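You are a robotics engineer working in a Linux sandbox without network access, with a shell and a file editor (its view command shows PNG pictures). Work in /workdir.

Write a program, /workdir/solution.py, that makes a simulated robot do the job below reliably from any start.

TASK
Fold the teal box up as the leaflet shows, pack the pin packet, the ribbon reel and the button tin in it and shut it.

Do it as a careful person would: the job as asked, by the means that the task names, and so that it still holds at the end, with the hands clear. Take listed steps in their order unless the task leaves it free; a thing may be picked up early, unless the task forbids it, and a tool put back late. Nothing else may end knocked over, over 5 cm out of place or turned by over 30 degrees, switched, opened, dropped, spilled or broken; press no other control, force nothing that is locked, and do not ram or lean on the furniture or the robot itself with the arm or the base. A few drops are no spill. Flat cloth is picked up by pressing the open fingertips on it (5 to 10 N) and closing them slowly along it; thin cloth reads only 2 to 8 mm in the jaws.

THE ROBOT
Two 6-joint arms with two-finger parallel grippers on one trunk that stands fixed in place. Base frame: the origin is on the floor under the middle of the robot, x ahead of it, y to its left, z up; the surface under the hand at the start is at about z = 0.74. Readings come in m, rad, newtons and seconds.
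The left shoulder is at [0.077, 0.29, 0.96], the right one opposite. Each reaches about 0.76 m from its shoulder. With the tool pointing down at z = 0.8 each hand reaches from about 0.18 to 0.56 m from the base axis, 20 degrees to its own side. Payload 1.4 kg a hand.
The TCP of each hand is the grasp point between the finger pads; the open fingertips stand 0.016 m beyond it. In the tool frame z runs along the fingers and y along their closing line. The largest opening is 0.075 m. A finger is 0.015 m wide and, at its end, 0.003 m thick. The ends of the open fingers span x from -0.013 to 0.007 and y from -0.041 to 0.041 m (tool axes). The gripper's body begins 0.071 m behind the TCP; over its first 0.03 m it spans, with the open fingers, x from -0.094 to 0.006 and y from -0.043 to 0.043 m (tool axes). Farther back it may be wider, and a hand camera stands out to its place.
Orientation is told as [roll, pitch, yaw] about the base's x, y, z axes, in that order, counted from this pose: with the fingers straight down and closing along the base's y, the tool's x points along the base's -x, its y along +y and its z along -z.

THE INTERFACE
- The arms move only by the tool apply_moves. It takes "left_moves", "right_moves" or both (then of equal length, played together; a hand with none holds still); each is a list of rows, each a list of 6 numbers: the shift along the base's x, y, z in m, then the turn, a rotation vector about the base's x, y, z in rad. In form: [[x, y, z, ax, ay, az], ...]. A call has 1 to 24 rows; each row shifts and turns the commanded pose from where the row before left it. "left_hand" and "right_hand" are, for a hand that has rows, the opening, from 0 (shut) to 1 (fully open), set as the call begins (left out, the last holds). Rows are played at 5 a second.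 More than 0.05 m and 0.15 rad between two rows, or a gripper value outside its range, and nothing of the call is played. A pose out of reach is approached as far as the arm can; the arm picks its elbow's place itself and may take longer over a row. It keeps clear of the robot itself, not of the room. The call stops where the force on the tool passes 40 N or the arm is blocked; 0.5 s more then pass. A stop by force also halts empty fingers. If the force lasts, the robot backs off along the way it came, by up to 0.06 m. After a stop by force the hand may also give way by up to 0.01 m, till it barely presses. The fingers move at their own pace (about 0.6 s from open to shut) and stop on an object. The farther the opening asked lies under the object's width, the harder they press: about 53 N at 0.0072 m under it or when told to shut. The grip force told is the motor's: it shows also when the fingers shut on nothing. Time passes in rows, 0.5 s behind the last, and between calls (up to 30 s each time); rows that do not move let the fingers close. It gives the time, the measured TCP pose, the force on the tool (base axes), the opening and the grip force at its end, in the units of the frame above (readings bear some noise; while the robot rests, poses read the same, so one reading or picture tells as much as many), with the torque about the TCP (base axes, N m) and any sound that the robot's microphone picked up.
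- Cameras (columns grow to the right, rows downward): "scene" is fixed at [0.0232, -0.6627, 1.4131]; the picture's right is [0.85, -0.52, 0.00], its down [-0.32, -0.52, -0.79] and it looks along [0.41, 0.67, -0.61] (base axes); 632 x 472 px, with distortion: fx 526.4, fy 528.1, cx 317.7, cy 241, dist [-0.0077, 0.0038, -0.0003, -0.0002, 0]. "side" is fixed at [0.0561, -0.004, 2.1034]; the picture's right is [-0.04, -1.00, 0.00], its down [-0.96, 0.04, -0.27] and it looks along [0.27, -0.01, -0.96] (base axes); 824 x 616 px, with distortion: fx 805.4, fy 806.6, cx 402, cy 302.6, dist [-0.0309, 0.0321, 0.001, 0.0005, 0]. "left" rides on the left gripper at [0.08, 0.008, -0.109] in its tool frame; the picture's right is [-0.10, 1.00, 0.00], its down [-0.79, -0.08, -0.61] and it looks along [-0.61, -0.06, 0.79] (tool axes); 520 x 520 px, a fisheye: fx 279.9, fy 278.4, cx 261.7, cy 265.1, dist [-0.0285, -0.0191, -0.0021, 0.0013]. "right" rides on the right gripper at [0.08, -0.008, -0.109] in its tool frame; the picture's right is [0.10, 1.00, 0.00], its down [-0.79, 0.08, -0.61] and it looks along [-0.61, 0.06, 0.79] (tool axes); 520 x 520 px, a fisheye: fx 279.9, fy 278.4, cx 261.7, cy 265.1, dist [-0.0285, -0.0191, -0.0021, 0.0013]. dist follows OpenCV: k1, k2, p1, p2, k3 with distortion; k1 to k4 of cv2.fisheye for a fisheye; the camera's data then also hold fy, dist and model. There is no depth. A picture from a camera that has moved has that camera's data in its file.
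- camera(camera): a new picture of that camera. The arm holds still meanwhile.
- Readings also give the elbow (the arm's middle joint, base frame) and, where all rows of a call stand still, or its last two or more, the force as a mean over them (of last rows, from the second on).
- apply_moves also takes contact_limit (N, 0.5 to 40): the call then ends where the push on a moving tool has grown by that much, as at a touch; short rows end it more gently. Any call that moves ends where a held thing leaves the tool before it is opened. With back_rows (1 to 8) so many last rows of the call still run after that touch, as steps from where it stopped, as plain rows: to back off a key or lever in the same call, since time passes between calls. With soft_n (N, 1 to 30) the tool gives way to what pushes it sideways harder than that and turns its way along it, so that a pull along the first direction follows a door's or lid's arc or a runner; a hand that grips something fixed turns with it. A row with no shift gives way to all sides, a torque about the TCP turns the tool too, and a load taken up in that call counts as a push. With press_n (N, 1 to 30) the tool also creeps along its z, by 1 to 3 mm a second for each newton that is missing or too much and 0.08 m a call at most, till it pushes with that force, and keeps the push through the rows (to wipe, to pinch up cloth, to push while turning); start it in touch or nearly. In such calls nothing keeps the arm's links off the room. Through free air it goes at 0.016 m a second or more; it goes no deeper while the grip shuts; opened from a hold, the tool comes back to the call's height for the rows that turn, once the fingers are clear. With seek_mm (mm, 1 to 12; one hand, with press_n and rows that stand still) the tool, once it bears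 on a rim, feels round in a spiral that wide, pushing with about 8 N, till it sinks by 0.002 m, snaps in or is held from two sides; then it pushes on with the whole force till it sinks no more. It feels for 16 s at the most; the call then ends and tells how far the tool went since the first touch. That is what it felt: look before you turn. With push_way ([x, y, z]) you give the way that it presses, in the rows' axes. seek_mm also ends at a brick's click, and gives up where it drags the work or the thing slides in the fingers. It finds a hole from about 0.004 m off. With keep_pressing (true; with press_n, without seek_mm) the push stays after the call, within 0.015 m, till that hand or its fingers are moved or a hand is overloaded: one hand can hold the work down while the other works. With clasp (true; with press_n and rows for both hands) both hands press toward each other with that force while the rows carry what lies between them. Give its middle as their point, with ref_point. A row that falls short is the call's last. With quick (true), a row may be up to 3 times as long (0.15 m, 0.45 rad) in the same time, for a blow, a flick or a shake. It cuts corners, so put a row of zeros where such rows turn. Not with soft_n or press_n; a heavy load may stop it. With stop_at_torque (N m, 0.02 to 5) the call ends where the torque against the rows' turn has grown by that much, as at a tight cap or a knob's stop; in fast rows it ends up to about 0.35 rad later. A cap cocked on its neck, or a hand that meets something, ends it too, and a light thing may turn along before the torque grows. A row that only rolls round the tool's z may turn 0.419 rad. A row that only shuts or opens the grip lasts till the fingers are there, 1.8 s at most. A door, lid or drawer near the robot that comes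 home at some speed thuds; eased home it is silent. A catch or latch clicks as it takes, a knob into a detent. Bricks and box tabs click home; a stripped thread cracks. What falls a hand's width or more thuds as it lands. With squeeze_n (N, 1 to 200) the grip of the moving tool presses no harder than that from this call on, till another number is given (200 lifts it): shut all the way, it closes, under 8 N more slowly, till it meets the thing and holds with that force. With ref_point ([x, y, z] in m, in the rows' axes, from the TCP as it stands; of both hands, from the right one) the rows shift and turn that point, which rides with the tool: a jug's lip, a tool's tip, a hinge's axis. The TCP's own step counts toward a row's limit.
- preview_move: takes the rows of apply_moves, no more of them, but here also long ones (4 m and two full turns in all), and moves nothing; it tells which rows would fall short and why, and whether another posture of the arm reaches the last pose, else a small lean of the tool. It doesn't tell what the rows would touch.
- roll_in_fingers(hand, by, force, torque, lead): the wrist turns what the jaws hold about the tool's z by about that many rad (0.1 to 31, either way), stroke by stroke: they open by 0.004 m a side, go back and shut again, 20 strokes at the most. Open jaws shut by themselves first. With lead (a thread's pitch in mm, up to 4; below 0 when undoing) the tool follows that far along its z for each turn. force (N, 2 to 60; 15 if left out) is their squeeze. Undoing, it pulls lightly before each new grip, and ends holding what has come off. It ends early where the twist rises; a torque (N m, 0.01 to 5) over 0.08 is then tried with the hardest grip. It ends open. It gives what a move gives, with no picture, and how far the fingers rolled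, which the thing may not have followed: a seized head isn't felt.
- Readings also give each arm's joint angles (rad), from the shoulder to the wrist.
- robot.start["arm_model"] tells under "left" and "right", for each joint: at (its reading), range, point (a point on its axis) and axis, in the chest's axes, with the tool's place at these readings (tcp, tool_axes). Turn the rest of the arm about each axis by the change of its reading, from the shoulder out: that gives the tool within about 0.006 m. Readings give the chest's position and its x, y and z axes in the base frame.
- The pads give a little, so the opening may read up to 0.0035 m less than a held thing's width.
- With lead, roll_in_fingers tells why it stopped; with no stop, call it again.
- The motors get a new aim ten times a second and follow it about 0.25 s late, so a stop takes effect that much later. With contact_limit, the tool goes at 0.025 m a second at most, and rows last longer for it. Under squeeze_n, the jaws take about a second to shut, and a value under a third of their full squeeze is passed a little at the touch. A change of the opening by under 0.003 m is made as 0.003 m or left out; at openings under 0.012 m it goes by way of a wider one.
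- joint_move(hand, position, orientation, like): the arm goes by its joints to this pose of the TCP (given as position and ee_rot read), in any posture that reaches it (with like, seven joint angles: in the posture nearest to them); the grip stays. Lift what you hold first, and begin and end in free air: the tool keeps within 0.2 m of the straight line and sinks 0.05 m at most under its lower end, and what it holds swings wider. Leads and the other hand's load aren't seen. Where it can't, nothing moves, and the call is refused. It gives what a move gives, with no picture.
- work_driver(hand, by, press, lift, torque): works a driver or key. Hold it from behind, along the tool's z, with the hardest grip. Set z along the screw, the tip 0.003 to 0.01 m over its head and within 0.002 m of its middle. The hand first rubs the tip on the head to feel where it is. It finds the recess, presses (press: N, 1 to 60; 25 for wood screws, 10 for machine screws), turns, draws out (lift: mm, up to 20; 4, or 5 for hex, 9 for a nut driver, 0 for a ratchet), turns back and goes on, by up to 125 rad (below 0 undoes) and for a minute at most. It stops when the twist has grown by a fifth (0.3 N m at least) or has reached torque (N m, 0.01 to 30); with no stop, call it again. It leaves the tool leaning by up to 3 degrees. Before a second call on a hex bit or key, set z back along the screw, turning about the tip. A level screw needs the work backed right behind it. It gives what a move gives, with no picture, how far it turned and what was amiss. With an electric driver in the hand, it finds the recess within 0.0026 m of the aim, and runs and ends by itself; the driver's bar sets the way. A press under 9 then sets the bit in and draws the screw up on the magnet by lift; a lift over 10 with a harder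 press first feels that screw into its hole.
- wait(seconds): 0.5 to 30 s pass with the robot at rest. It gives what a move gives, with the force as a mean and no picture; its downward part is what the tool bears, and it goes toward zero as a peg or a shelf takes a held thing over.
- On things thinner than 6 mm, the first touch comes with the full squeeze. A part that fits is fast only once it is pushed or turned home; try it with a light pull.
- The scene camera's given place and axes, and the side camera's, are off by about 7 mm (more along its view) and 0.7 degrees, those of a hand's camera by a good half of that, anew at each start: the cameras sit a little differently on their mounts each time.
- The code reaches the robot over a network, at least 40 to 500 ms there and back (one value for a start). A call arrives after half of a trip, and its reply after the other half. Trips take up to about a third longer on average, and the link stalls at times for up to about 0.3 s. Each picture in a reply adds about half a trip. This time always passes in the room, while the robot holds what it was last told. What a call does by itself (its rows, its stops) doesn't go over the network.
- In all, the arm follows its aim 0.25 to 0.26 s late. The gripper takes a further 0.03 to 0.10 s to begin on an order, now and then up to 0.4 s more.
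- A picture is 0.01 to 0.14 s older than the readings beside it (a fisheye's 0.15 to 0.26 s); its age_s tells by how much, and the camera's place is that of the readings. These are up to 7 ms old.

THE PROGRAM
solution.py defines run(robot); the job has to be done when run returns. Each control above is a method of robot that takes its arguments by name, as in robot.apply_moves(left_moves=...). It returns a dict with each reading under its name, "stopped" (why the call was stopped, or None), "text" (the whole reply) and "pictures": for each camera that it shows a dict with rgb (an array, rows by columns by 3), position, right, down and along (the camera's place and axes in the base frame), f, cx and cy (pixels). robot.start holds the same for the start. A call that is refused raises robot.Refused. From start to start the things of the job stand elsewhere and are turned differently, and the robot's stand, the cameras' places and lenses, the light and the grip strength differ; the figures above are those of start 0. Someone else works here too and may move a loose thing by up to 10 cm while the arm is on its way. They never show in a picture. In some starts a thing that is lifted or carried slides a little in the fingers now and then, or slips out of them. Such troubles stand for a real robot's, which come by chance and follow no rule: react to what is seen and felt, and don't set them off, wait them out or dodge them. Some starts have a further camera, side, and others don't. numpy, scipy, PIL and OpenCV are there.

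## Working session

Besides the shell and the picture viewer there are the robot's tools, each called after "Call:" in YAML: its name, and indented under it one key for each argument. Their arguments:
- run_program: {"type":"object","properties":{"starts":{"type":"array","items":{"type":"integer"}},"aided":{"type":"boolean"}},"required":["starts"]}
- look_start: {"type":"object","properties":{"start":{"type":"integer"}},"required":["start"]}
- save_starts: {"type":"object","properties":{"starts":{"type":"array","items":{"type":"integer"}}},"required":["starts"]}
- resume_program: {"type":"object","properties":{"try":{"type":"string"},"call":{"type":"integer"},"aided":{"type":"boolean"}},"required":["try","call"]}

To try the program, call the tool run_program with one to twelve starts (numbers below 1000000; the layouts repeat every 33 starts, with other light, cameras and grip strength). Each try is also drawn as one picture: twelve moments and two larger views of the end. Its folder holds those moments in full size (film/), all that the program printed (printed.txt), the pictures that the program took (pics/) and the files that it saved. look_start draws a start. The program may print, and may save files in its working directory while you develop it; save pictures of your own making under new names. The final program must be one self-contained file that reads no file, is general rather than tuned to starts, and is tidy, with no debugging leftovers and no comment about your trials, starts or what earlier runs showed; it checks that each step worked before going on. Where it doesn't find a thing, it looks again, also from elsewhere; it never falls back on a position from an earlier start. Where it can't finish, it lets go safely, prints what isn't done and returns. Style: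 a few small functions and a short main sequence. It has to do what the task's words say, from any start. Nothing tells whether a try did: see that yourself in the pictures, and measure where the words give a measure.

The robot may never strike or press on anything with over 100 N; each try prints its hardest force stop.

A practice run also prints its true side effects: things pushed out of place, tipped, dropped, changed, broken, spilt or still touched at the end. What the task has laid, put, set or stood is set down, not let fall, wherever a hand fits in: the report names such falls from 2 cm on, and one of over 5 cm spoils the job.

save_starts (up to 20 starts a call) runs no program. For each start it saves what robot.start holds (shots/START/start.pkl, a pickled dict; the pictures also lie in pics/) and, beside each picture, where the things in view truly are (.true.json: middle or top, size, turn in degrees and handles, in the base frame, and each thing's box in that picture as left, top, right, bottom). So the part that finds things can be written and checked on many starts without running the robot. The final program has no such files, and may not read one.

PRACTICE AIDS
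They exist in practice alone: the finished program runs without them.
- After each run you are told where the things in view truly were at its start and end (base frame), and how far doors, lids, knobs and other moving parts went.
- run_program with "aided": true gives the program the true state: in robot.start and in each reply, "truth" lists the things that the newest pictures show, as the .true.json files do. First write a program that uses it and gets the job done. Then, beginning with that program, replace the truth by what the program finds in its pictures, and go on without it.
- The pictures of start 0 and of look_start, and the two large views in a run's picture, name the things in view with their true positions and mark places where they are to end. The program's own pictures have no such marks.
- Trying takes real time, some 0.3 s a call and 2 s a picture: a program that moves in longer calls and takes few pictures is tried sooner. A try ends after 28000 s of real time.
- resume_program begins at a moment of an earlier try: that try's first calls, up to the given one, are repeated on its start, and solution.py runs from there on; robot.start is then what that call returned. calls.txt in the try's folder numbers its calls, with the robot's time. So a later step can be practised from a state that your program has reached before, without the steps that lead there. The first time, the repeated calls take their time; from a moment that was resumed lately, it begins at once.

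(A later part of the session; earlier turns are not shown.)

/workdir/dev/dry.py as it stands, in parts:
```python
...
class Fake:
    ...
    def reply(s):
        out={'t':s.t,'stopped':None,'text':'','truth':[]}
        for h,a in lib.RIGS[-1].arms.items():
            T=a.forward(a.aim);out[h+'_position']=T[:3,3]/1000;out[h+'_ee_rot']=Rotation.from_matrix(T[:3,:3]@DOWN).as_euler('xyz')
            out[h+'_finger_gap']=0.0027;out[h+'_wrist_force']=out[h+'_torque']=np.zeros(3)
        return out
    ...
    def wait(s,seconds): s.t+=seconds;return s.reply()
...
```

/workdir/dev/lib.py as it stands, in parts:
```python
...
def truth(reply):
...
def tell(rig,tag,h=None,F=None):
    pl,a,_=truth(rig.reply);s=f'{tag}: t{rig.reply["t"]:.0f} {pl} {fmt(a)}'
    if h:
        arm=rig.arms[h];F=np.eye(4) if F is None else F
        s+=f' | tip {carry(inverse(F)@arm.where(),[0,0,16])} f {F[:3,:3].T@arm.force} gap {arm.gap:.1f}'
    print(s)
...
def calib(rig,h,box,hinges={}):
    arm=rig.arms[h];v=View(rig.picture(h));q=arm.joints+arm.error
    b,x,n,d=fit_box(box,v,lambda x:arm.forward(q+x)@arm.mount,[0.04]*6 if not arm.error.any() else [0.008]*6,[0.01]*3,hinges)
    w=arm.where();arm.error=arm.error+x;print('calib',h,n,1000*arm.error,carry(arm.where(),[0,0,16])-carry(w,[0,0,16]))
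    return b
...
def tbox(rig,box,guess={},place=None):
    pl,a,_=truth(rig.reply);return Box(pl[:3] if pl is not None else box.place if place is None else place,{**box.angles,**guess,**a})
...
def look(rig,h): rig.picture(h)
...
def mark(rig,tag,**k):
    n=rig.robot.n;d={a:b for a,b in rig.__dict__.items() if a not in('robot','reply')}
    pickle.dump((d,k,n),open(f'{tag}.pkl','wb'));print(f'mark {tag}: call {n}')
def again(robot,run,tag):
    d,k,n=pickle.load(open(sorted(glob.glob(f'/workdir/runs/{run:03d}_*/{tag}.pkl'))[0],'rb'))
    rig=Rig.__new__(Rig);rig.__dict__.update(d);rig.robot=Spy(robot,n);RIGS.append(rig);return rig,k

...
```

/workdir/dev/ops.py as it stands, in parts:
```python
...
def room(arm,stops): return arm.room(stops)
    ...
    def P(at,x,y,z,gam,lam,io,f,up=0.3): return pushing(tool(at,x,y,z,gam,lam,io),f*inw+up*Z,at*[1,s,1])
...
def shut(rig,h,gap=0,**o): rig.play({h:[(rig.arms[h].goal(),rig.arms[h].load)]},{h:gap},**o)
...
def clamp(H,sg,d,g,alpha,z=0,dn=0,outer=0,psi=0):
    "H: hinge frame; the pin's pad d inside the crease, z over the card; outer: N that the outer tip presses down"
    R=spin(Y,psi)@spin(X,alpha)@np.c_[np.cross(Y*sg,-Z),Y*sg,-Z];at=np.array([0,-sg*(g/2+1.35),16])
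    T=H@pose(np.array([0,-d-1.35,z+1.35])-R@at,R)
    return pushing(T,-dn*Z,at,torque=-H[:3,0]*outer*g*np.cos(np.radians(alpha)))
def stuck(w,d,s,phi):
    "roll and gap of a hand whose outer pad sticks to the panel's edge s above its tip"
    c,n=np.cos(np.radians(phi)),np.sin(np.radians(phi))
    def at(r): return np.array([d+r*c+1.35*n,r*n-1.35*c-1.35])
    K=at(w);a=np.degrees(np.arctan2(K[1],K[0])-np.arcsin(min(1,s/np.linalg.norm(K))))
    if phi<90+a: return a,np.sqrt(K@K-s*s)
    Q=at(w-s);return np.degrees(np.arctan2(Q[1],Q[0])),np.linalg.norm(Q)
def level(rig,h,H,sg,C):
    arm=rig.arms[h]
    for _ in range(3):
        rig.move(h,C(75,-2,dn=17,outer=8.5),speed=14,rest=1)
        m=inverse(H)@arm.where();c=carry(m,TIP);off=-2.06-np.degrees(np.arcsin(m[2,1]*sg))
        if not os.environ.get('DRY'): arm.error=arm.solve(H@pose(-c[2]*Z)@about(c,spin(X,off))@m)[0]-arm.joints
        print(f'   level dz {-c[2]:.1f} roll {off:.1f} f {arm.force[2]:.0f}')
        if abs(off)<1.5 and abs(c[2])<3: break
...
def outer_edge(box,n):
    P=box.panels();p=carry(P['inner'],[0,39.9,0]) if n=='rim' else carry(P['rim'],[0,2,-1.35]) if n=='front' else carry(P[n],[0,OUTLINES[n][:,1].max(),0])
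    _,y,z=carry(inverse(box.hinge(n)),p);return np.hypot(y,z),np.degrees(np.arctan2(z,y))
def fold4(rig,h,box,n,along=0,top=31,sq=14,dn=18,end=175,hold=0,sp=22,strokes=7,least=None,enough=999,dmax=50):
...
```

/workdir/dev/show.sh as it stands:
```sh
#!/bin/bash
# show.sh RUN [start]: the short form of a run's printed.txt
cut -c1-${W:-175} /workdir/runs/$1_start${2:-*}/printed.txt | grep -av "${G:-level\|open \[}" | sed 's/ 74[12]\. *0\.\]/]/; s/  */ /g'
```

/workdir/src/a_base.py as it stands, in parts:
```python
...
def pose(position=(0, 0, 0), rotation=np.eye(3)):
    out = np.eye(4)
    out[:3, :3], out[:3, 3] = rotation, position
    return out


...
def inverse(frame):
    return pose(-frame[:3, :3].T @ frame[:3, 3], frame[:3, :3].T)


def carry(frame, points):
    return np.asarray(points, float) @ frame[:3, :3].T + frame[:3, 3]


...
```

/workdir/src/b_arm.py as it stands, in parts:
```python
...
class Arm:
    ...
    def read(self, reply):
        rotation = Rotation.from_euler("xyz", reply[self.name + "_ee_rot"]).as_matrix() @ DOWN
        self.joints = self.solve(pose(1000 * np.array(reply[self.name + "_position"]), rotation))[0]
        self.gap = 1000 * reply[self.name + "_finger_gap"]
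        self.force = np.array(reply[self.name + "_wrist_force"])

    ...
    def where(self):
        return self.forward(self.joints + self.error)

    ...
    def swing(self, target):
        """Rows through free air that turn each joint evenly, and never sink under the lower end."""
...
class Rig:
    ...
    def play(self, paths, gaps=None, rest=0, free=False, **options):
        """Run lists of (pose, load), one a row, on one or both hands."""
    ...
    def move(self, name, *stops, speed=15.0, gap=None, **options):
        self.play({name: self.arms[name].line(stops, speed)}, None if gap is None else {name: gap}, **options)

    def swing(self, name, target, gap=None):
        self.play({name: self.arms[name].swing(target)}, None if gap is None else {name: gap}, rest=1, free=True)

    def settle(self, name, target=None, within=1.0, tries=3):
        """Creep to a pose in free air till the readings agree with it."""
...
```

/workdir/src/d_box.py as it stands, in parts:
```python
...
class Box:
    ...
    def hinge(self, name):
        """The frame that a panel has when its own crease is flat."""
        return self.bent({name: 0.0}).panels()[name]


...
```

```bash
cd /workdir && dev/show.sh 060 | sed 's/LS8[0-9] LF8[0-9]//'
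```

```text
[ 387. -323. -33.]  LB79 RS82 RF77 RB80 [-10.6 268.1 1.3]
calib right 96 [-16. -19.7 9.7 -24.8 -17.9 4.4] [ 2.2 -2.8 2.8]
 tight -1.3: t325 [ 387. -323. -33. ]  RS82 RF77 | tip [0.5 8.4 0.1] f [ 1.8 2.9 20.7] gap 73.3
 stroke0 73 0>46 g68 least 0: t329 [ 387. -323. -34. ] Rim6  RS82 RF77 | tip [-1.4 -4.8 16.9] f [ 2.5 -0.7 18.5] gap 50.0
 free: t332 [ 387. -323. -34. ] Rim6  RF77 | tip [ 2.6 12.9 10.5] f [-0.1 -0.7 0. ] gap 74.6
 tight -1.7: t349 [ 387. -323. -34. ] Rim6  RS82 RF77 | tip [-0.9 8.1 0.1] f [ 0.7 3.7 22. ] gap 74.0
 stroke1 74 5>51 g67 least 0: t352 [ 387. -323. -34. ] Rim6  RS82 RF77 | tip [-2.7 -2.1 17.7] f [ 1.7 -0.5 19.9] gap 58.1
 free: t356 [ 387. -323. -34. ] Rim6  RS82 RF77 | tip [-0.7 13. 12. ] f [-2. -0.8 -0.8] gap 75.0
 tight -2.1: t373 [ 387. -323. -34. ] Rim6  RS82 RF77 | tip [-1.2 8.1 -0.2] f [ 1.3 2.5 21.4] gap 74.7
 stroke2 75 5>51 g68 least 0: t376 [ 387. -323. -34. ] Rim45 In14  RS82 RF77 | tip [-2.7 1.8 19.8] f [ 0.7 0.9 17. ] gap 62.1
 free: t380 [ 387. -323. -34. ] Rim18  RF77 | tip [ 0.4 12.3 11.5] f [-0.2 -1.2 -0.8] gap 75.0
 tight 14.5: t392 [ 387. -323. -34. ] Rim21 In2  RF77 | tip [ 0.2 13.7 1.9] f [ 1.9 2.5 19.7] gap 57.0
 stroke3 57 18>52 g53 least 0: t394 [ 387. -323. -34. ] Rim44 In13  RS82 RF77 | tip [-1.4 0.6 15.1] f [ 0.8 3.9 14.3] gap 41.5
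 free: t398 [ 387. -323. -34. ] Rim17  RF77 | tip [ 2. 10.9 11.3] f [-0.1 -0.2 -1.2] gap 75.0
 tight 16.8: t411 [ 387. -323. -34. ] Rim20 In2  RF77 | tip [ 1.3 15.1 1.6] f [ 0.6 2.1 19.6] gap 54.8
 stroke4 55 17>51 g51 least 0: t414 [ 387. -323. -34. ] Rim44 In12  RS82 RF77 | tip [-0.1 -1.7 15. ] f [ 0.2 2.2 16.4] gap 42.5
 free: t417 [ 387. -323. -34. ] Rim17  RF77 | tip [-1.5 9.9 12.8] f [-2. 0.1 -1.1] gap 74.7
 tight 0.5: t430 [ 387. -323. -34. ] Rim17  RS82 RF77 | tip [0.1 7.4 0. ] f [ 1.2 2.6 21.4] gap 72.1
 stroke5 72 17>63 g62 least 0: t432 [ 387. -323. -34. ] Rim56 In14  RS82 RF77 | tip [-1.7 -2.5 18.7] f [ 0. 0.4 20. ] gap 58.1
 free: t436 [ 387. -323. -34. ] Rim25  RF77 | tip [ 1.1 10.6 12.3] f [-0.7 0.3 -0.2] gap 75.0
 tight 17.9: t450 [ 387. -323. -34. ] Rim28 In3  RF77 | tip [ 0.7 12.8 1.6] f [ 0.7 3. 22.6] gap 53.1
 stroke6 53 26>60 g49 least 0: t452 [ 387. -323. -34. ] Rim54 In12  RS82 RF77 | tip [-0.6 -5.2 14.3] f [-0.4 2.2 16.2] gap 39.7
 free: t456 [ 387. -323. -34. ] Rim25  RF77 | tip [-1.2 4.7 13.7] f [-0.1 -0.6 -0.5] gap 74.7
mark rim: call 169
```

```bash
cd /workdir && for r in 045 046 047 048 049 050 051; do echo == $r; W=200 dev/show.sh $r | grep -a 'stroke\|tight\|press' | sed 's/\[ [0-9]*\. -[0-9]*\. -[0-9]*\. \]//; s/f \[.*\]//; s/\(LS\|RS\|LF\|RF\|LB\|RB\)\(8[0-9]\|90\|79\) //g; s/F8[89] Rim8[01] In\(99\|100\) //' | head -14; done
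```

```text
== 045
 stroke0 57 1>71: t480 [ 392. -154. 168. ] | tip [ -4.1 -39.8 -4.2]  gap 0.0
 stroke1 57 0>70: t494 [ 385. -150. 165. ] | tip [ -3.4 -42.8 -2.6]  gap 0.0
 stroke2 58 0>70: t506 [ 378. -145. 162. ] | tip [ -3.7 -43.7 -2.9]  gap 0.0
 stroke3 52 0>70: t522 [ 369. -139. 158. ] | tip [ -0.4 -42.2 -3.3]  gap 0.0
 stroke4 61 0>70: t535 [ 359. -130. 154. ] | tip [ -0.4 -37.3 1. ]  gap 14.2
 stroke0 60 1>71: t569 [ 360. -132. 154. ] In100 | tip [ 17.7 -66.8 64.1]  gap 0.0
 stroke1 56 1>71: t592 [ 360. -132. 154. ] Rim79 | tip [ 10.5 -55.7 105.1]  gap 0.0
 stroke2 54 1>71: t618 [ 360. -132. 154. ] Rim79 | tip [-15.1 -40.7 148.4]  gap 0.0
 stroke3 47 1>71: t645 [ 360. -132. 154. ] Rim79 | tip [ 21.3 -72.1 199. ]  gap 0.0
 stroke4 59 1>71: t680 [ 360. -132. 154. ] Rim79 | tip [ 54.3 -87.5 242.9]  gap 0.0
 stroke0 59 1>71: t749 [ 360. -132. 154. ] Rim79 | tip [ 18.1 -91.9 150.4]  gap 0.0
 stroke1 59 1>71: t788 [ 360. -132. 154. ] Rim79 | tip [ 51.8 -83. 156.4]  gap 0.0
 stroke2 59 1>71: t820 [ 360. -132. 154. ] Rim79 In100 | tip [ 22.9 -148.9 319.3]  gap 5.6
 stroke3 54 20>102: t887 [ 360. -132. 154. ] Rim79 | tip [ -2.7 -109.6 326.2]  gap 0.0
== 046
== 047
 stroke0 68 1>59: t484 [ 405. -159. 171. ] Rim79 In99 LW11 | tip [ -2.6 -15.3 14.2]  gap 49.7
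 stroke1 69 11>81: t498 [ 406. -158. 170. ] Rim79 In99 LW30 | tip [ -2.4 -20.7 14.6]  gap 42.0
 stroke2 70 30>124: t511 [ 405. -156. 169. ] Rim79 In100 LW88 | tip [ -2.7 -26.8 14.5]  gap 41.0
 press: t514 [ 395. -150. 165. ] Rim79 In100 LW34 | tip [ -1. -21.5 4.1]  gap 28.8
 stroke0 54 0>46: t549 [ 381. -149. 167. ] Rim79 In100 LW42 | tip [ 3. -20.2 8.4]  gap 21.1
 stroke1 54 0>46: t562 [ 377. -148. 167. ] Rim79 In100 LW42 | tip [ 3.2 -23.9 7.6]  gap 24.2
 stroke2 58 0>58: t577 [ 372. -146. 165. ] Rim79 In100 LW42 | tip [ 4.4 -31.6 1.9]  gap 0.0
 stroke3 48 0>46: t591 [ 367. -143. 164. ] Rim79 In100 LW42 | tip [ 4.8 -28.2 1. ]  gap 0.0
 stroke0 62 1>59: t614 [ 367. -145. 164. ] Rim79 In100 Fl6 LW42 | tip [-1.7 -7.5 13.8]  gap 40.3
 stroke1 71 6>64: t626 [ 367. -148. 164. ] Rim79 In100 Fl13 LW42 | tip [-0.7 -9.9 16.4]  gap 50.3
 stroke2 69 13>83: t640 [ 369. -138. 164. ] Rim79 In100 Fl64 LW42 | tip [-3.1 -8.5 15.2]  gap 42.3
 stroke3 62 37>119: t656 [ 372. -121. 165. ] Rim79 In100 Fl141 LW42 | tip [ -0.9 -26.6 10.3]  gap 26.9
 press: t659 [ 372. -121. 165. ] Rim79 In100 Fl172 LW42 | tip [ 0.4 -31.4 5.4]  gap 0.0
== 048
 stroke0 71 0>58: t481  In100 RW2 | tip [ 4.7 -18.7 12.3]  gap 41.0
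 stroke1 71 2>60: t496  In100 RW28 | tip [ 3.4 -15.2 16. ]  gap 53.6
 stroke2 69 28>122: t510  In100 RW112 | tip [ 4. -21.6 11.9]  gap 34.0
 press: t513  In100 RW172 | tip [ 3.6 -26.5 2.4]  gap 15.2
== 049
 stroke0 66 1>59: t552  Rim78 In100 LW15 RW103 | tip [ 6.7 -24.1 5.6]  gap 8.9
 stroke1 71 15>85: t566  Rim78 In101 LW74 RW103 | tip [ 4.2 -9.5 16.2]  gap 49.1
 stroke2 62 37>119: t583  Rim78 In101 LW154 RW103 | tip [ 4.4 -29.6 8.2]  gap 18.1
 press: t586  Rim78 In101 LW172 RW103 | tip [ 2. -28.6 5.2]  gap 3.9
 stroke0 65 1>59: t626  Rim78 In101 LW103 RW103 | tip [ -0.9 -15.8 9.9]  gap 39.9
 stroke1 66 1>59: t640  Rim78 In101 Fl24 LW103 RW103 | tip [ -5.7 -14.2 12.3]  gap 42.6
 stroke2 65 24>82: t656  Rim78 In101 Fl78 LW103 RW103 | tip [ -7.1 -16. 12.3]  gap 39.9
 stroke3 58 39>121: t673  Rim78 In101 Fl142 LW103 RW103 | tip [ -7.4 -30. 7.5]  gap 20.4
 press: t676  Rim78 In101 Fl172 LW103 RW103 | tip [ -4.9 -32.4 1.7]  gap 13.3
== 050
 stroke0 66 1>59: t624  In101 LW103 RW103 | tip [ -5.6 -17.5 10.8]  gap 40.0
 stroke1 66 0>58: t639  In101 LW103 RW103 | tip [ -5.2 -17.9 10.5]  gap 39.4
 stroke2 64 0>58: t656  In101 LW103 RW103 | tip [ -5.1 -18.8 10.2]  gap 34.0
 stroke3 67 0>58: t672  In101 LW103 RW103 | tip [ -9.1 -22.2 11.1]  gap 37.8
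 stroke4 66 0>58: t687  In101 LW103 RW103 | tip [ -4. -17.6 11.4]  gap 40.9
 stroke5 66 0>58: t701  In101 LW103 RW103 | tip [-11.6 -22.5 11. ]  gap 36.3
== 051
 tight 65.7: t625  In101 Fl2 LW103 RW103 | tip [2.8 2.6 1. ]  gap 65.5
 stroke0 66 1>59: t627  In101 Fl11 LW103 RW103 | tip [ -4.6 -17. 10.9]  gap 37.8
 tight 66.5: t641  In101 Fl11 LW103 RW103 | tip [2.4 1.3 0.7]  gap 66.3
 stroke1 66 11>69: t644  In101 Fl52 LW103 RW103 | tip [ -4.7 -13.9 13.2]  gap 42.5
 stroke2 64 31>113: t660  In101 Fl105 LW103 RW103 | tip [ -7. -21.6 11.9]  gap 35.9
```

```bash
cd /workdir && cat > solution.py <<'EOF'
import sys;sys.path.insert(0,'/workdir/dev')
from ops import *
def run(robot):
    rig,k=again(robot,29,'held');DRY=os.environ.get('DRY')
    box=k['box'];h='right';arm=rig.arms[h];n='rim';w=46.6;top=31
    H=box.hinge(n);sg=max((1,-1),key=lambda s:room(arm,[clamp(H,s,75-w,75,a) for a in (0,top)]+[clamp(H,s,71-w,75,0,60)]))
    for k,(sp,sq,dn) in enumerate([(22,14,18),(6,14,18),(22,18,27),(6,18,27),(22,24,27),(10,11,27)]*3):
        H=box.hinge(n)@pose(-sg*16*X);d=73.6-w
        C=lambda *a,out=0,**k:clamp(H,sg,d-out,*a,**k)
        if k==0: rig.swing(h,C(75,-2,80,out=8)[0],gap=75);rig.move(h,C(75,-2,60,out=8),free=True,speed=12);rig.settle(h);calib(rig,h,box)
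        rig.move(h,C(75,-2,8,out=8),C(75,-2,out=8),speed=10)
        if k%3==0: level(rig,h,H,sg,lambda *a,**k:C(*a,out=8,**k))
        rig.move(h,C(75,-5,4,dn=2,outer=2,out=8),C(75,-5,4,dn=2,outer=2,out=-10),C(75,-2,dn=dn+1,outer=2.5,out=-6),speed=12)
        a0=truth(rig.reply)[1].get('rim',-1);shut(rig,h,squeeze_n=sq,rest=3);g0=74 if DRY else arm.gap;dd=g0-w
        pin=carry(inverse(H)@arm.where(),[0,-sg*(g0/2+1.35),16]);tip=carry(inverse(H)@arm.where(),[0,sg*(g0/2),16])
        s=f'sp{sp} sq{sq} dn{dn} from {a0:.0f}: g{g0:.1f} grip{rig.reply.get("right_grasp_force")} fz{arm.force[2]:.0f} tipz{tip[2]:.1f}'
        if not DRY: H=H@pose([0,pin[1]+d+1.35,0])
        way=[(p,)+stuck(w,dd,0,p) for p in np.arange(10,125,12)];way=[x for x in way if x[1]<top]
        rig.move(h,*[C(g,a,dn=dn,outer=-6*np.cos(np.radians(p))) for p,a,g in way],C(way[-1][2]-2,top,dn=dn),speed=sp,gap=0,squeeze_n=sq,rest=1)
        a=truth(rig.reply)[1];m=inverse(H)@arm.where();g=arm.gap
        print(s,f'-> rim {a.get("rim",-1):.0f}+{a.get("inner",-1):.0f} g{g:.1f} grip{rig.reply.get("right_grasp_force")} fz{arm.force[2]:.0f} roll{np.degrees(np.arcsin(m[2,1]*sg)):.0f}')
        rig.move(h,C(g+(75-g)*.3,top*.9,dn=12),C(75,top*.6,dn=10),C(75,5,dn=5),C(75,5,35),gap=75,squeeze_n=200,speed=25)
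        rig.move(h,C(75,0,35,out=-16),C(75,0,out=-16),C(75,0,out=-16,dn=22,outer=14),speed=25,rest=5);rig.move(h,C(75,0,12,out=-16),speed=25)
        box=tbox(rig,box)
    tell(rig,'end')
EOF
python3 dev/dry.py 2>&1 | grep -av '^ *File\|\^\^\|level\|open \|      A\|free\|tight' | tail -3
```

```text
sp22 sq24 dn27 from -1: g74.0 gripNone fz0 tipz-1.3 -> rim -1+-1 g2.7 gripNone fz0 roll31
sp10 sq11 dn27 from -1: g74.0 gripNone fz0 tipz-1.3 -> rim -1+-1 g2.7 gripNone fz0 roll31
end: t328 room 0.10 arms 141 table 47
```

Call:
resume_program:
  try: "029_start26"
  call: 92
  aided: true

```text
start 26: the program ran to its end; ended at 700 s after 138 calls; force stops 0; side effects: notions lid is still touched; picture: runs/061_start26/film.png
truly, at the start (base frame, m): teal box middle [0.429, -0.182, 0.741], turned -87.0 degrees; pin packet middle [0.438, 0.128, 0.756], turned -87.0 degrees; teal box inside top [0.431, -0.182, 0.743], turned -87.0 degrees; ribbon reel middle [0.363, 0.122, 0.756], turned 90.0 degrees; button tin middle [0.287, 0.131, 0.756], turned -98.0 degrees; teal box left front ear middle [0.323, -0.085, 0.741], turned to -0.0 degrees (shut 90.0, open 0.0); goods tray middle [0.363, 0.127, 0.745], turned -90.0 degrees; teal box wall top middle [0.306, -0.189, 0.741], turned to -0.0 degrees (shut 90.0, open 0.0); teal box front wall middle [0.331, -0.188, 0.741], turned to -0.0 degrees (shut 90.0, open 0.0); teal box inner wall middle [0.282, -0.191, 0.741], turned to 0.0 degrees (shut 90.0, open 0.0); teal box left side middle [0.423, -0.079, 0.741], turned to 0.0 degrees (shut 90.0, open 0.0); teal box right front ear middle [0.335, -0.291, 0.741], turned to -0.0 degrees (shut 90.0, open 0.0); teal box right side middle [0.435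, -0.285, 0.741], turned to 0.0 degrees (shut 90.0, open 0.0); teal box left back ear middle [0.521, -0.074, 0.741], turned to 0.0 degrees (shut 90.0, open 0.0); teal box back wall middle [0.527, -0.177, 0.741], turned to -0.0 degrees (shut 90.0, open 0.0); teal box right back ear middle [0.533, -0.28, 0.741], turned to 0.0 degrees (shut 90.0, open 0.0)
truly, at the end (base frame, m): teal box middle [0.386, -0.324, 0.742], turned -34.0 degrees; pin packet middle [0.438, 0.128, 0.756], turned -87.0 degrees; teal box inside top [0.387, -0.323, 0.743], turned -34.0 degrees; ribbon reel middle [0.363, 0.122, 0.756], turned 90.0 degrees; button tin middle [0.287, 0.131, 0.756], turned -98.0 degrees; teal box lid flap middle [0.543, -0.092, 0.742], turned to 1.0 degrees (shut 90.0, open 0.0); teal box wall top middle [0.317, -0.426, 0.742], turned to 8.5 degrees (shut 90.0, open 0.0); teal box inner wall middle [0.304, -0.446, 0.748], turned to 6.7 degrees (shut 90.0, open 0.0); teal box front wall middle [0.331, -0.405, 0.742], turned to -0.7 degrees (shut 90.0, open 0.0); teal box left front ear middle [0.298, -0.352, 0.767], turned to 91.3 degrees (shut 90.0, open 0.0); teal box lid middle [0.493, -0.166, 0.741], turned to 0.0 degrees (shut 90.0, open 0.0); teal box right front ear middle [0.39, -0.423, 0.767], turned to 75.8 degrees (shut 90.0, open 0.0); teal box left lid wing middle [0.417, -0.111, 0.742], turned to 0.8 degrees (shut 90.0, open 0.0); teal box right lid wing middle [0.572, -0.216, 0.741], turned to 0.1 degrees (shut 90.0, open 0.0); teal box left side middle [0.316, -0.277, 0.763], turned to 82.6 degrees (shut 90.0, open 0.0); teal box right side middle [0.456, -0.371, 0.763], turned to 81.9 degrees (shut 90.0, open 0.0)
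truly, parts that move: teal box left front ear turns from 90 (shut) to 0 (open) degrees: -0 at the start, -0 to 97.4 on the way, 91.3 at the end; teal box wall top turns from 90 (shut) to 0 (open) degrees: -0 at the start, -0.2 to 48.8 on the way, 8.5 at the end; teal box front wall turns from 90 (shut) to 0 (open) degrees: -0 at the start, -1.2 to 0.6 on the way, -0.7 at the end; teal box inner wall turns from 90 (shut) to 0 (open) degrees: 0 at the start, -3.3 to 30.3 on the way, 6.7 at the end; teal box left side turns from 90 (shut) to 0 (open) degrees: 0 at the start, 0 to 86.4 on the way, 82.6 at the end; teal box right front ear turns from 90 (shut) to 0 (open) degrees: -0 at the start, -0 to 76.7 on the way, 75.8 at the end; teal box right side turns from 90 (shut) to 0 (open) degrees: 0 at the start, 0 to 82.3 on the way, 81.9 at the end; teal box left back ear turns from 90 (shut) to 0 (open) degrees: 0 at the start, 0 to 0 on the way, 0 at the end
calib right 95 [-13.7 -20.1   9.8 -24.7 -15.9   2.3] [ 2.3 -2.7  2.9]
   level dz -1.4 roll 0.1 f 23
sp22 sq14 dn18 from 0: g72.9 grip12.9 fz21 tipz-0.6 -> rim 8+-0 g56.1 grip0.2 fz19 roll30
sp6 sq14 dn18 from 7: g67.0 grip11.3 fz24 tipz0.5 -> rim 35+14 g49.5 grip5.2 fz17 roll33
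sp22 sq18 dn27 from 10: g70.6 grip14.5 fz30 tipz0.5 -> rim 44+15 g56.1 grip7.9 fz27 roll33
   level dz -2.2 roll -0.7 f 22
sp6 sq18 dn27 from 11: g74.2 grip14.8 fz31 tipz-1.5 -> rim 48+16 g56.5 grip7.3 fz24 roll32
sp22 sq24 dn27 from 11: g71.4 grip24.5 fz30 tipz-1.6 -> rim 41+15 g44.9 grip7.2 fz20 roll35
sp10 sq11 dn27 from 10: g74.0 grip12.6 fz30 tipz-1.9 -> rim 49+20 g61.1 grip7.5 fz27 roll31
   level dz 0.8 roll -0.3 f 21
sp22 sq14 dn18 from 10: g73.9 grip11.1 fz22 tipz-1.2 -> rim 46+19 g59.7 grip5.4 fz22 roll31
sp6 sq14 dn18 from 10: g70.6 grip11.1 fz22 tipz-1.0 -> rim 36+18 g40.8 grip10.4 fz13 roll35
sp22 sq18 dn27 from 9: g72.2 grip14.7 fz29 tipz-1.4 -> rim 46+21 g59.1 grip7.5 fz26 roll31
   level dz -0.1 roll -0.3 f 21
sp6 sq18 dn27 from 10: g74.0 grip14.6 fz30 tipz-1.2 -> rim 44+24 g56.0 grip7.1 fz27 roll32
sp22 sq24 dn27 from 9: g72.1 grip22.8 fz32 tipz-1.4 -> rim 38+23 g47.4 grip6.8 fz22 roll34
sp10 sq11 dn27 from 9: g72.6 grip13.4 fz30 tipz-1.4 -> rim 44+26 g58.2 grip7.2 fz28 roll31
   level dz -0.0 roll -0.2 f 20
sp22 sq14 dn18 from 9: g74.2 grip11.9 fz22 tipz-1.2 -> rim 40+23 g54.5 grip4.3 fz12 roll33
sp6 sq14 dn18 from 9: g72.1 grip12.1 fz21 tipz-1.1 -> rim 34+22 g40.5 grip7.6 fz12 roll35
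sp22 sq18 dn27 from 8: g73.5 grip14.8 fz31 tipz-1.6 -> rim 44+27 g58.6 grip7.2 fz26 roll31
   level dz 0.4 roll 0.1 f 20
sp6 sq18 dn27 from 9: g73.3 grip15.0 fz31 tipz-1.0 -> rim 41+29 g54.3 grip6.7 fz27 roll32
sp22 sq24 dn27 from 9: g72.6 grip22.9 fz31 tipz-1.2 -> rim 38+29 g51.0 grip6.6 fz23 roll33
sp10 sq11 dn27 from 8: g70.3 grip9.8 fz30 tipz-1.3 -> rim 40+30 g57.2 grip7.0 fz27 roll31
end: t700 [ 386. -324.  -34.  742.    0.] Rim8 In7 LS83 LF91 RS82 RF76
```

```bash
cd /workdir && python3 - <<'EOF'
s=open('dev/ops.py').read()
a,b=s.split('def fold4');b='def astride'+b.split('def astride')[1]
new='''def fold4(rig,h,box,n,along=0,top=31,sq=18,dn=27,end=175,hold=0,strokes=8,least=None,enough=999,dmax=50):
    arm=rig.arms[h];w=outer_edge(box,n)[0];DRY=os.environ.get('DRY')
    H=box.hinge(n)@pose(along*X)
    sg=max((1,-1),key=lambda s:room(arm,[clamp(H,s,75-w,75,a) for a in (0,top)]+[clamp(H,s,71-w,75,0,60)]))
    if n in('rim','front'): along=-sg*16
    for k in range(strokes):
        w,phi=outer_edge(box,n);H=box.hinge(n)@pose(along*X);edge=w*np.cos(np.radians(phi));d=min(dmax,73.6-edge);s=max(0,w*np.sin(np.radians(phi))-1)
        C=lambda *a,out=0,**k:clamp(H,sg,d-out,*a,**k);say=lambda t:tell(rig,t,h,H)
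        if k==0: rig.swing(h,C(75,-2,80,out=8)[0],gap=75);rig.move(h,C(75,-2,60,out=8),free=True,speed=12);rig.settle(h);calib(rig,h,box)
        rig.move(h,C(75,-2,8,out=8),C(75,-2,out=8),speed=12)
        if phi<5 or k==0: level(rig,h,H,sg,lambda *a,**k:C(*a,out=8,**k))
        rig.move(h,C(75,-5,4,dn=2,outer=2,out=8),C(75,-5,4,dn=2,outer=2,out=-10),C(75,-2,dn=dn+1,outer=2.5 if phi<12 else 11,out=-6),speed=12)
        shut(rig,h,squeeze_n=sq,rest=2);g0=74 if DRY else arm.gap;dd=g0-edge
        pin=carry(inverse(H)@arm.where(),[0,-sg*(g0/2+1.35),16]);say(f' tight {pin[1]+d+1.35:.1f}')
        if not DRY: H=H@pose([0,pin[1]+d+1.35,0])
        way=[(p,)+stuck(w,dd,s,p) for p in np.arange(phi+1,least or 125,1)];way=[x for x in way if x[1]<top and x[0]<100+x[1]]
        cost=np.cumsum([0]+[max(abs(b[1]-a[1])/4,abs(b[2]-a[2])/2.2) for a,b in zip(way,way[1:])]);way=[way[min(i,len(way)-1)] for i in np.searchsorted(cost,np.arange(0,cost[-1]+1))]
        lg=0 if least is None else way[-1][2]-1
        rig.play({h:[C(g,a,dn=dn,outer=-6*np.cos(np.radians(p))*min(1,(p-phi)/25)) for p,a,g in way]},{h:lg},rest=1,squeeze_n=sq);say(f' stroke{k} {g0:.0f} {phi:.0f}>{way[-1][0]:.0f} g{way[-1][2]:.0f} rows {len(way)}')
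        g=arm.gap;a=way[-1][1];through=way[-1][0]>100 and g<dd/np.cos(np.radians(top))-3 and least is None
        if through:
            r=dd*np.sin(np.radians(top))+1
            way=[stuck(r,dd,0,p) for p in np.linspace(90+top,end,4)[1:]]
            rig.move(h,*[C(g,a,dn=dn,outer=15) for a,g in way],speed=12,rest=2);say(' press');g=arm.gap
            if hold: rig.robot.wait(seconds=hold)
            rig.move(h,C(g,top,dn=14),speed=25);a=top
        rig.move(h,C(g+(75-g)*.3,a*.9,dn=12),C(75,a*.6,dn=10),C(75,5,dn=6,out=3),gap=75,squeeze_n=200,speed=25)
        rig.move(h,C(75,5,out=3),C(75,0,70 if through else 10,out=5),speed=20);look(rig,'side');say(' free')
        box=tbox(rig,box,{n:(phi+19)})
        if through or box.angles[n]>enough: break
    rig.move(h,C(75,0,75))
    return box
'''
open('dev/ops.py','w').write(a+new+b)
EOF
cp runs/060_start26/solution.py solution.py; python3 dev/dry.py 2>&1 | grep -av '^ *File\|\^\^\|level\|open \|      A\|free\|tight' | tail -22
```

```text
[ 387. -323.  -33.] LS83 LF89 LB79 RS82 RF77 RB80 [-10.6 268.1   1.3]
[93] 
 stroke0 74 0>51 g67 rows 9: t19 room 0.16 arms 179 table 55
 stroke1 74 19>74 g60 rows 10: t31 room 0.17 arms 172 table 52
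 stroke2 74 38>124 g32 rows 21: t46 room 0.20 arms 161 table 48
 press: t49 room 0.36 arms 155 table 45
 stroke0 74 2>54 g66 rows 9: t71 room 0.32 arms 138 table 54
 stroke1 74 22>80 g57 rows 10: t84 room 0.33 arms 131 table 52
 stroke2 74 42>87 g55 rows 10: t97 room 0.36 arms 165 table 63
sg 1 0.053402716941977624
astride: t108 room 0.01 arms 199 table 49
up: t111 room 0.10 arms 235 table 55
roof: t112 room 0.29 arms 218 table 79
down: t114 room 0.37 arms 202 table 81
shut: t117 room 0.43 arms 203 table 80
open: t119 room 0.43 arms 204 table 80
```

Call:
resume_program:
  try: "029_start26"
  call: 92
  aided: true

```text
start 26: the program ran to its end; ended at 450 s after 64 calls; force stops 0; side effects: notions lid is still touched; picture: runs/062_start26/film.png
truly, at the start (base frame, m): teal box middle [0.429, -0.182, 0.741], turned -87.0 degrees; pin packet middle [0.438, 0.128, 0.756], turned -87.0 degrees; teal box inside top [0.431, -0.182, 0.743], turned -87.0 degrees; ribbon reel middle [0.363, 0.122, 0.756], turned 90.0 degrees; button tin middle [0.287, 0.131, 0.756], turned -98.0 degrees; teal box left front ear middle [0.323, -0.085, 0.741], turned to -0.0 degrees (shut 90.0, open 0.0); goods tray middle [0.363, 0.127, 0.745], turned -90.0 degrees; teal box wall top middle [0.306, -0.189, 0.741], turned to -0.0 degrees (shut 90.0, open 0.0); teal box front wall middle [0.331, -0.188, 0.741], turned to -0.0 degrees (shut 90.0, open 0.0); teal box inner wall middle [0.282, -0.191, 0.741], turned to 0.0 degrees (shut 90.0, open 0.0); teal box left side middle [0.423, -0.079, 0.741], turned to 0.0 degrees (shut 90.0, open 0.0); teal box right front ear middle [0.335, -0.291, 0.741], turned to -0.0 degrees (shut 90.0, open 0.0); teal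 box right side middle [0.435, -0.285, 0.741], turned to 0.0 degrees (shut 90.0, open 0.0); teal box left back ear middle [0.521, -0.074, 0.741], turned to 0.0 degrees (shut 90.0, open 0.0); teal box back wall middle [0.527, -0.177, 0.741], turned to -0.0 degrees (shut 90.0, open 0.0); teal box right back ear middle [0.533, -0.28, 0.741], turned to 0.0 degrees (shut 90.0, open 0.0)
truly, at the end (base frame, m): teal box middle [0.387, -0.324, 0.742], turned -34.0 degrees; teal box inside top [0.388, -0.322, 0.743], turned -34.0 degrees; ribbon reel middle [0.363, 0.122, 0.756], turned 90.0 degrees; button tin middle [0.287, 0.131, 0.756], turned -98.0 degrees; teal box lid flap middle [0.542, -0.091, 0.742], turned to 1.2 degrees (shut 90.0, open 0.0); teal box inner wall middle [0.316, -0.43, 0.767], turned to 48.0 degrees (shut 90.0, open 0.0); teal box lid middle [0.493, -0.165, 0.741], turned to 0.4 degrees (shut 90.0, open 0.0); teal box wall top middle [0.319, -0.426, 0.744], turned to 35.7 degrees (shut 90.0, open 0.0); teal box left front ear middle [0.299, -0.353, 0.766], turned to 91.2 degrees (shut 90.0, open 0.0); teal box front wall middle [0.332, -0.406, 0.742], turned to 0.1 degrees (shut 90.0, open 0.0); teal box left lid wing middle [0.417, -0.111, 0.742], turned to 1.0 degrees (shut 90.0, open 0.0); teal box right front ear middle [0.391, -0.422, 0.766], turned to 76.9 degrees (shut 90.0, open 0.0); teal box right lid wing middle [0.572, -0.214, 0.741], turned to 0.1 degrees (shut 90.0, open 0.0); teal box left side middle [0.316, -0.277, 0.763], turned to 82.3 degrees (shut 90.0, open 0.0); teal box back wall middle [0.441, -0.242, 0.742], turned to -0.6 degrees (shut 90.0, open 0.0); teal box right side middle [0.457, -0.371, 0.763], turned to 82.1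 degrees (shut 90.0, open 0.0)
truly, parts that move: teal box left front ear turns from 90 (shut) to 0 (open) degrees: -0 at the start, -0 to 92.9 on the way, 91.2 at the end; teal box wall top turns from 90 (shut) to 0 (open) degrees: -0 at the start, -0 to 71.2 on the way, 35.7 at the end; teal box front wall turns from 90 (shut) to 0 (open) degrees: -0 at the start, -0.2 to 1.2 on the way, 0.1 at the end; teal box inner wall turns from 90 (shut) to 0 (open) degrees: 0 at the start, 0 to 94.5 on the way, 48 at the end; teal box left side turns from 90 (shut) to 0 (open) degrees: 0 at the start, 0 to 83.6 on the way, 82.3 at the end; teal box right front ear turns from 90 (shut) to 0 (open) degrees: -0 at the start, -0 to 85.6 on the way, 76.9 at the end; teal box right side turns from 90 (shut) to 0 (open) degrees: 0 at the start, 0 to 82.3 on the way, 82.1 at the end; teal box left back ear turns from 90 (shut) to 0 (open) degrees: 0 at the start, 0 to 0 on the way, 0 at the end
p 74.9
 tight 9.9: t359 [ 387. -323.  -34.  742.    0.] Rim10 In78 LS82 LF91 RS82 RF77 | tip [  3.  -12.4   0.5] f [ 0.4  0.  30.3] gap 38.3
 stroke2 38 44>83 g33 rows 10: t362 [ 387. -323.  -34.  742.    0.] Rim71 In94 LS82 LF91 RS82 RF86 | tip [  0.1 -34.3   9. ] f [ 0.  -2.7 26.3] gap 18.9
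 free: t365 [ 387. -323.  -34.  742.    0.] Rim34 In48 LS82 LF91 RF77 | tip [ 1.   3.5 10.2] f [-1.3  0.5 -0.3] gap 75.0
 tight 9.6: t376 [ 387. -323.  -34.  742.    0.] Rim38 In51 LS82 LF91 RS82 RF77 | tip [  3.1 -15.9   0.6] f [-0.8  0.6 30.6] gap 40.9
 stroke3 41 75>102 g30 rows 6: t379 [ 387. -323.  -34.  742.    0.] Rim67 In48 LS82 LF91 RS82 RF77 | tip [  2.8 -27.3   2.5] f [-0.3  3.3 30.1] gap 38.3
 free: t382 [ 387. -323.  -34.  742.    0.] Rim34 In48 LS82 LF91 RS82 RF77 | tip [ 2.3 -2.4 11. ] f [-0.7 -0.4  0.4] gap 75.0
 tight 10.0: t393 [ 387. -323.  -34.  742.    0.] Rim39 In50 LS82 LF91 RS82 RF77 | tip [  4.2 -15.8   0.2] f [ 0.9  1.  31. ] gap 40.4
 stroke4 40 76>102 g30 rows 6: t395 [ 387. -323.  -34.  742.    0.] Rim68 In48 LS82 LF91 RS82 RF77 | tip [  3.6 -27.4   2.5] f [-0.   3.2 30.7] gap 37.8
 free: t398 [ 387. -323.  -34.  742.    0.] Rim35 In48 LS82 LF91 RS82 RF77 | tip [ 2.6 -1.  11.2] f [-1.5  0.3 -0.5] gap 74.7
 tight 8.6: t409 [ 387. -324.  -34.  742.    0.] Rim40 In50 LS82 LF91 RS82 RF77 | tip [  4.2 -16.3   0.2] f [ 1.1  2.  31.1] gap 42.2
 stroke5 42 76>101 g33 rows 6: t412 [ 387. -324.  -34.  742.    0.] Rim66 In48 LS82 LF91 RS82 RF77 | tip [  3.5 -26.6   2.5] f [-0.4  3.8 31.4] gap 39.8
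 free: t414 [ 387. -324.  -34.  742.    0.] Rim35 In48 LS82 LF91 RS82 RF77 | tip [ 1.9  0.3 10.1] f [-1.   0.8 -0.5] gap 74.7
 tight 9.2: t425 [ 387. -324.  -34.  742.    0.] Rim40 In50 LS82 LF91 RS82 RF77 | tip [  3.5 -16.3   0.4] f [ 0.4  1.8 30.8] gap 41.0
 stroke6 41 77>102 g32 rows 6: t428 [ 387. -324.  -34.  742.    0.] Rim65 In48 LS82 LF91 RS82 RF77 | tip [  3.  -27.    2.3] f [ 0.6  2.2 28.9] gap 38.6
 free: t431 [ 387. -324.  -34.  742.    0.] Rim35 In48 LS82 LF91 RS82 RF77 | tip [ 0.9 -1.3 11.9] f [-0.8  0.1 -1.3] gap 74.6
 tight 9.7: t442 [ 387. -324.  -34.  742.    0.] Rim40 In50 LS82 LF91 RS82 RF77 | tip [  4.1 -16.1   0.5] f [-1.1  0.9 30.9] gap 40.4
 stroke7 40 77>102 g31 rows 6: t444 [ 387. -324.  -34.  742.    0.] Rim69 In48 LS82 LF91 RS82 RF77 | tip [  3.7 -27.3   2.5] f [-0.4  3.5 30.2] gap 37.7
 free: t447 [ 387. -324.  -34.  742.    0.] Rim36 In48 LS82 LF91 RS82 RF77 | tip [ 2.4 -2.1 10.7] f [-0.6 -0.2 -1.2] gap 74.7
mark rim: call 156
```

```bash
cd /workdir && dev/show.sh 062 | sed 's/LS8[0-9] LF[89][0-9]//' | head -10
```

```text
[ 387. -323. -33.]  LB79 RS82 RF77 RB80 [-10.6 268.1 1.3]
calib right 97 [-15.1 -19.8 10.5 -24.3 -18.6 5.9] [ 2.1 -2.3 2.8]
 tight 1.0: t324 [ 387. -323. -33. ]  RS82 RF77 | tip [4.1 9.4 0.1] f [ 0.6 3.3 32.3] gap 70.9
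 stroke0 71 0>49 g65 rows 10: t327 [ 387. -323. -33. ] Rim14 In41  RS82 RF77 | tip [ 1.6 2.8 19.8] f [ 0. -1.2 28. ] gap 57.6
 free: t330 [ 387. -323. -34. ] Rim4 In16  RF77 | tip [ 2.5 17.7 10.9] f [-1.2 0.2 -0.4] gap 75.0
 tight 5.8: t341 [ 387. -323. -34. ] Rim5 In21  RF77 | tip [4.2 8.5 0.7] f [-0.1 4.8 31.6] gap 64.6
 stroke1 65 18>65 g56 rows 9: t344 [ 387. -323. -34. ] Rim13 In84  RS82 RF77 | tip [ 1.6 -11.1 14.3] f [ 1.8 -3.2 25.7] gap 40.1
 free: t347 [ 387. -323. -34. ] Rim5 In46  RF77 | tip [ 1.1 13.8 11.1] f [-1.9 -0.3 0.9] gap 74.9
 tight 9.9: t359 [ 387. -323. -34. ] Rim10 In78  RS82 RF77 | tip [ 3. -12.4 0.5] f [ 0.4 0. 30.3] gap 38.3
 stroke2 38 44>83 g33 rows 10: t362 [ 387. -323. -34. ] Rim71 In94  RS82 RF86 | tip [ 0.1 -34.3 9. ] f [ 0. -2.7 26.3] gap 18.9
```

```bash
cd /workdir && python3 - <<'EOF'
s=open('dev/ops.py').read()
s=s.replace("carry(P['rim'],[0,2,-1.35])","carry(P['inner'],[0,0,-1.35])")
open('dev/ops.py','w').write(s)
s=open('solution.py').read()
s=s.replace("again(robot,29,'held')","again(robot,62,'rim')")
s=s.replace("    box=fold4(rig,h,box,'rim',dmax=46);mark(rig,'rim',box=box)\n    if box.angles['rim']<40: return\n","")
open('solution.py','w').write(s)
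EOF
python3 dev/dry.py 2>&1 | grep -av '^ *File\|\^\^\|level\|open \|      A\|free\|tight' | tail -12
```

```text
[ 387. -324.  -34.] Rim36 In48 LS82 LF91 LB79 RS82 RF77 RB80 [-15.1 267.3  -0.2]
[157] 
 stroke0 74 4>51 g67 rows 9: t15 room 0.30 arms 145 table 55
 stroke1 74 28>83 g57 rows 10: t28 room 0.32 arms 135 table 52
sg 1 0.0217648078431957
astride: t40 room -0.02 arms 210 table 42
up: t42 room 0.06 arms 236 table 49
roof: t44 room 0.28 arms 219 table 79
down: t46 room 0.37 arms 203 table 81
shut: t48 room 0.43 arms 204 table 80
open: t50 room 0.43 arms 205 table 80
```

Call:
resume_program:
  try: "062_start26"
  call: 156
  aided: true

```text
start 26: the program crashed; ended at 506 s after 25 calls; force stops 0; side effects: notions is still touched; notions front is still touched; notions lid is still touched; picture: runs/063_start26/film.png
truly, at the start (base frame, m): teal box middle [0.429, -0.182, 0.741], turned -87.0 degrees; pin packet middle [0.438, 0.128, 0.756], turned -87.0 degrees; teal box inside top [0.431, -0.182, 0.743], turned -87.0 degrees; ribbon reel middle [0.363, 0.122, 0.756], turned 90.0 degrees; button tin middle [0.287, 0.131, 0.756], turned -98.0 degrees; teal box left front ear middle [0.323, -0.085, 0.741], turned to -0.0 degrees (shut 90.0, open 0.0); goods tray middle [0.363, 0.127, 0.745], turned -90.0 degrees; teal box wall top middle [0.306, -0.189, 0.741], turned to -0.0 degrees (shut 90.0, open 0.0); teal box front wall middle [0.331, -0.188, 0.741], turned to -0.0 degrees (shut 90.0, open 0.0); teal box inner wall middle [0.282, -0.191, 0.741], turned to 0.0 degrees (shut 90.0, open 0.0); teal box left side middle [0.423, -0.079, 0.741], turned to 0.0 degrees (shut 90.0, open 0.0); teal box right front ear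 middle [0.335, -0.291, 0.741], turned to -0.0 degrees (shut 90.0, open 0.0); teal box right side middle [0.435, -0.285, 0.741], turned to 0.0 degrees (shut 90.0, open 0.0); teal box left back ear middle [0.521, -0.074, 0.741], turned to 0.0 degrees (shut 90.0, open 0.0); teal box back wall middle [0.527, -0.177, 0.741], turned to -0.0 degrees (shut 90.0, open 0.0); teal box right back ear middle [0.533, -0.28, 0.741], turned to 0.0 degrees (shut 90.0, open 0.0)
truly, at the end (base frame, m): teal box middle [0.387, -0.324, 0.741], turned -34.0 degrees; pin packet middle [0.438, 0.128, 0.756], turned -87.0 degrees; teal box inside top [0.388, -0.323, 0.743], turned -34.0 degrees; ribbon reel middle [0.363, 0.122, 0.756], turned 90.0 degrees; button tin middle [0.287, 0.131, 0.756], turned -98.0 degrees; teal box front wall middle [0.344, -0.387, 0.763], turned to 91.6 degrees (shut 90.0, open 0.0); teal box lid flap middle [0.542, -0.091, 0.742], turned to 1.2 degrees (shut 90.0, open 0.0); teal box wall top middle [0.346, -0.385, 0.788], turned to 26.8 degrees (shut 90.0, open 0.0); teal box inner wall middle [0.358, -0.367, 0.797], turned to 43.3 degrees (shut 90.0, open 0.0); teal box left front ear middle [0.298, -0.35, 0.768], turned to 95.9 degrees (shut 90.0, open 0.0); teal box lid middle [0.493, -0.165, 0.741], turned to -0.0 degrees (shut 90.0, open 0.0); teal box right front ear middle [0.399, -0.415, 0.769], turned to 99.5 degrees (shut 90.0, open 0.0); teal box left side middle [0.315, -0.276, 0.763], turned to 77.7 degrees (shut 90.0, open 0.0); teal box left lid wing middle [0.417, -0.111, 0.742], turned to 1.0 degrees (shut 90.0, open 0.0); teal box right side middle [0.459, -0.372, 0.762], turned to 75.7 degrees (shut 90.0, open 0.0); teal box right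 lid wing middle [0.572, -0.215, 0.742], turned to 0.1 degrees (shut 90.0, open 0.0)
truly, parts that move: teal box left front ear turns from 90 (shut) to 0 (open) degrees: -0 at the start, -0 to 96.3 on the way, 95.9 at the end; teal box wall top turns from 90 (shut) to 0 (open) degrees: -0 at the start, -0 to 71.2 on the way, 26.8 at the end; teal box front wall turns from 90 (shut) to 0 (open) degrees: -0 at the start, -0.2 to 91.7 on the way, 91.6 at the end; teal box inner wall turns from 90 (shut) to 0 (open) degrees: 0 at the start, 0 to 94.5 on the way, 43.3 at the end; teal box left side turns from 90 (shut) to 0 (open) degrees: 0 at the start, 0 to 83.6 on the way, 77.7 at the end; teal box right front ear turns from 90 (shut) to 0 (open) degrees: -0 at the start, -0 to 99.6 on the way, 99.5 at the end; teal box right side turns from 90 (shut) to 0 (open) degrees: 0 at the start, 0 to 82.3 on the way, 75.7 at the end; teal box left back ear turns from 90 (shut) to 0 (open) degrees: 0 at the start, 0 to 0 on the way, 0 at the end
[ 387. -324.  -34.] Rim36 In48 LS82 LF91 LB79 RS82 RF77 RB80 [-15.1 267.3  -0.2]
calib right 113 [-29.  -30.4  18.9 -18.8 -22.3  -7.6] [-4.5 -2.1  2.5]
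   level dz -3.6 roll -0.5 f 26
   level dz -0.5 roll -0.1 f 12
 tight 6.3: t471 [ 387. -324.  -34.  741.    0.] Rim48 In52 LS82 LF91 RS82 RF77 | tip [ 4.1 17.1  0.6] f [ 0.6  0.8 32. ] gap 69.0
 stroke0 69 4>48 g64 rows 9: t474 [ 387. -324.  -34.  741.    0.] F44 Rim50 In48 LS82 LF91 RS81 RF78 | tip [ 1.6  2.5 18.2] f [ 1.1 -0.4 28.5] gap 62.6
 free: t477 [ 387. -324.  -34.  742.    0.] F17 Rim36 In48 LS82 LF91 RS81 RF77 | tip [-2.7 22.3 10.3] f [-1.4 -0.7  0. ] gap 74.6
 tight 3.8: t488 [ 387. -324.  -34.  741.    0.] F15 Rim57 In48 LS82 LF91 RS81 RF77 | tip [ 1.7 11.5 -0.5] f [ 0.4  4.2 29.3] gap 69.4
 stroke1 69 21>69 g59 rows 9: t491 [ 387. -324.  -34.  741.    0.] F68 Rim43 In48 LS82 LF91 RS78 RF84 | tip [-0.6 -2.  17. ] f [ 0.8 -0.3 28.5] gap 57.0
 free: t494 [ 387. -324.  -34.  742.    0.] F32 Rim36 In48 LS82 LF91 RS78 RF77 | tip [-2.  18.5  9.7] f [-1.6 -0.2 -0.4] gap 75.0
 tight 6.1: t504 [ 387. -324.  -34.  741.    0.] F74 Rim31 In53 LS82 LF91 RS76 RF85 | tip [ 0.9 -7.2 -0.7] f [ 1.9 -0.4 28.1] gap 40.4
[181] stopped in row 5 (right hand): the held thing left the tool; the commanded pose is now the measured one
Traceback (most recent call last):
  File "solution.py", line 6, in run
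    box=fold4(rig,h,box,'front',least=88,enough=42,strokes=4);mark(rig,'front',box=box)
  File "/workdir/dev/ops.py", line 270, in fold4
    rig.play({h:[C(g,a,dn=dn,outer=-6*np.cos(np.radians(p))*min(1,(p-phi)/25)) for p,a,g in way]},{h:lg},rest=1,squeeze_n=sq);say(f' stroke{k} {g0:.0f} {phi:.0f}>{way[-1][0]:.0f} g{way[-1][2]:.0f} rows {len(way)}')
    ~~~~~~~~^^^^^^^^^^^^^^^^^^^^^^^^^^^^^^^^^^^^^^^^^^^^^^^^^^^^^^^^^^^^^^^^^^^^^^^^^^^^^^^^^^^^^^^^^^^^^^^^^^^^^^^^^^^^^^^^^
  File "lib", line 247, in play
lib.Trouble: a move was cut short: stopped in row 5 (right hand): the held thing left the tool; the commanded pose is now the measured one
```

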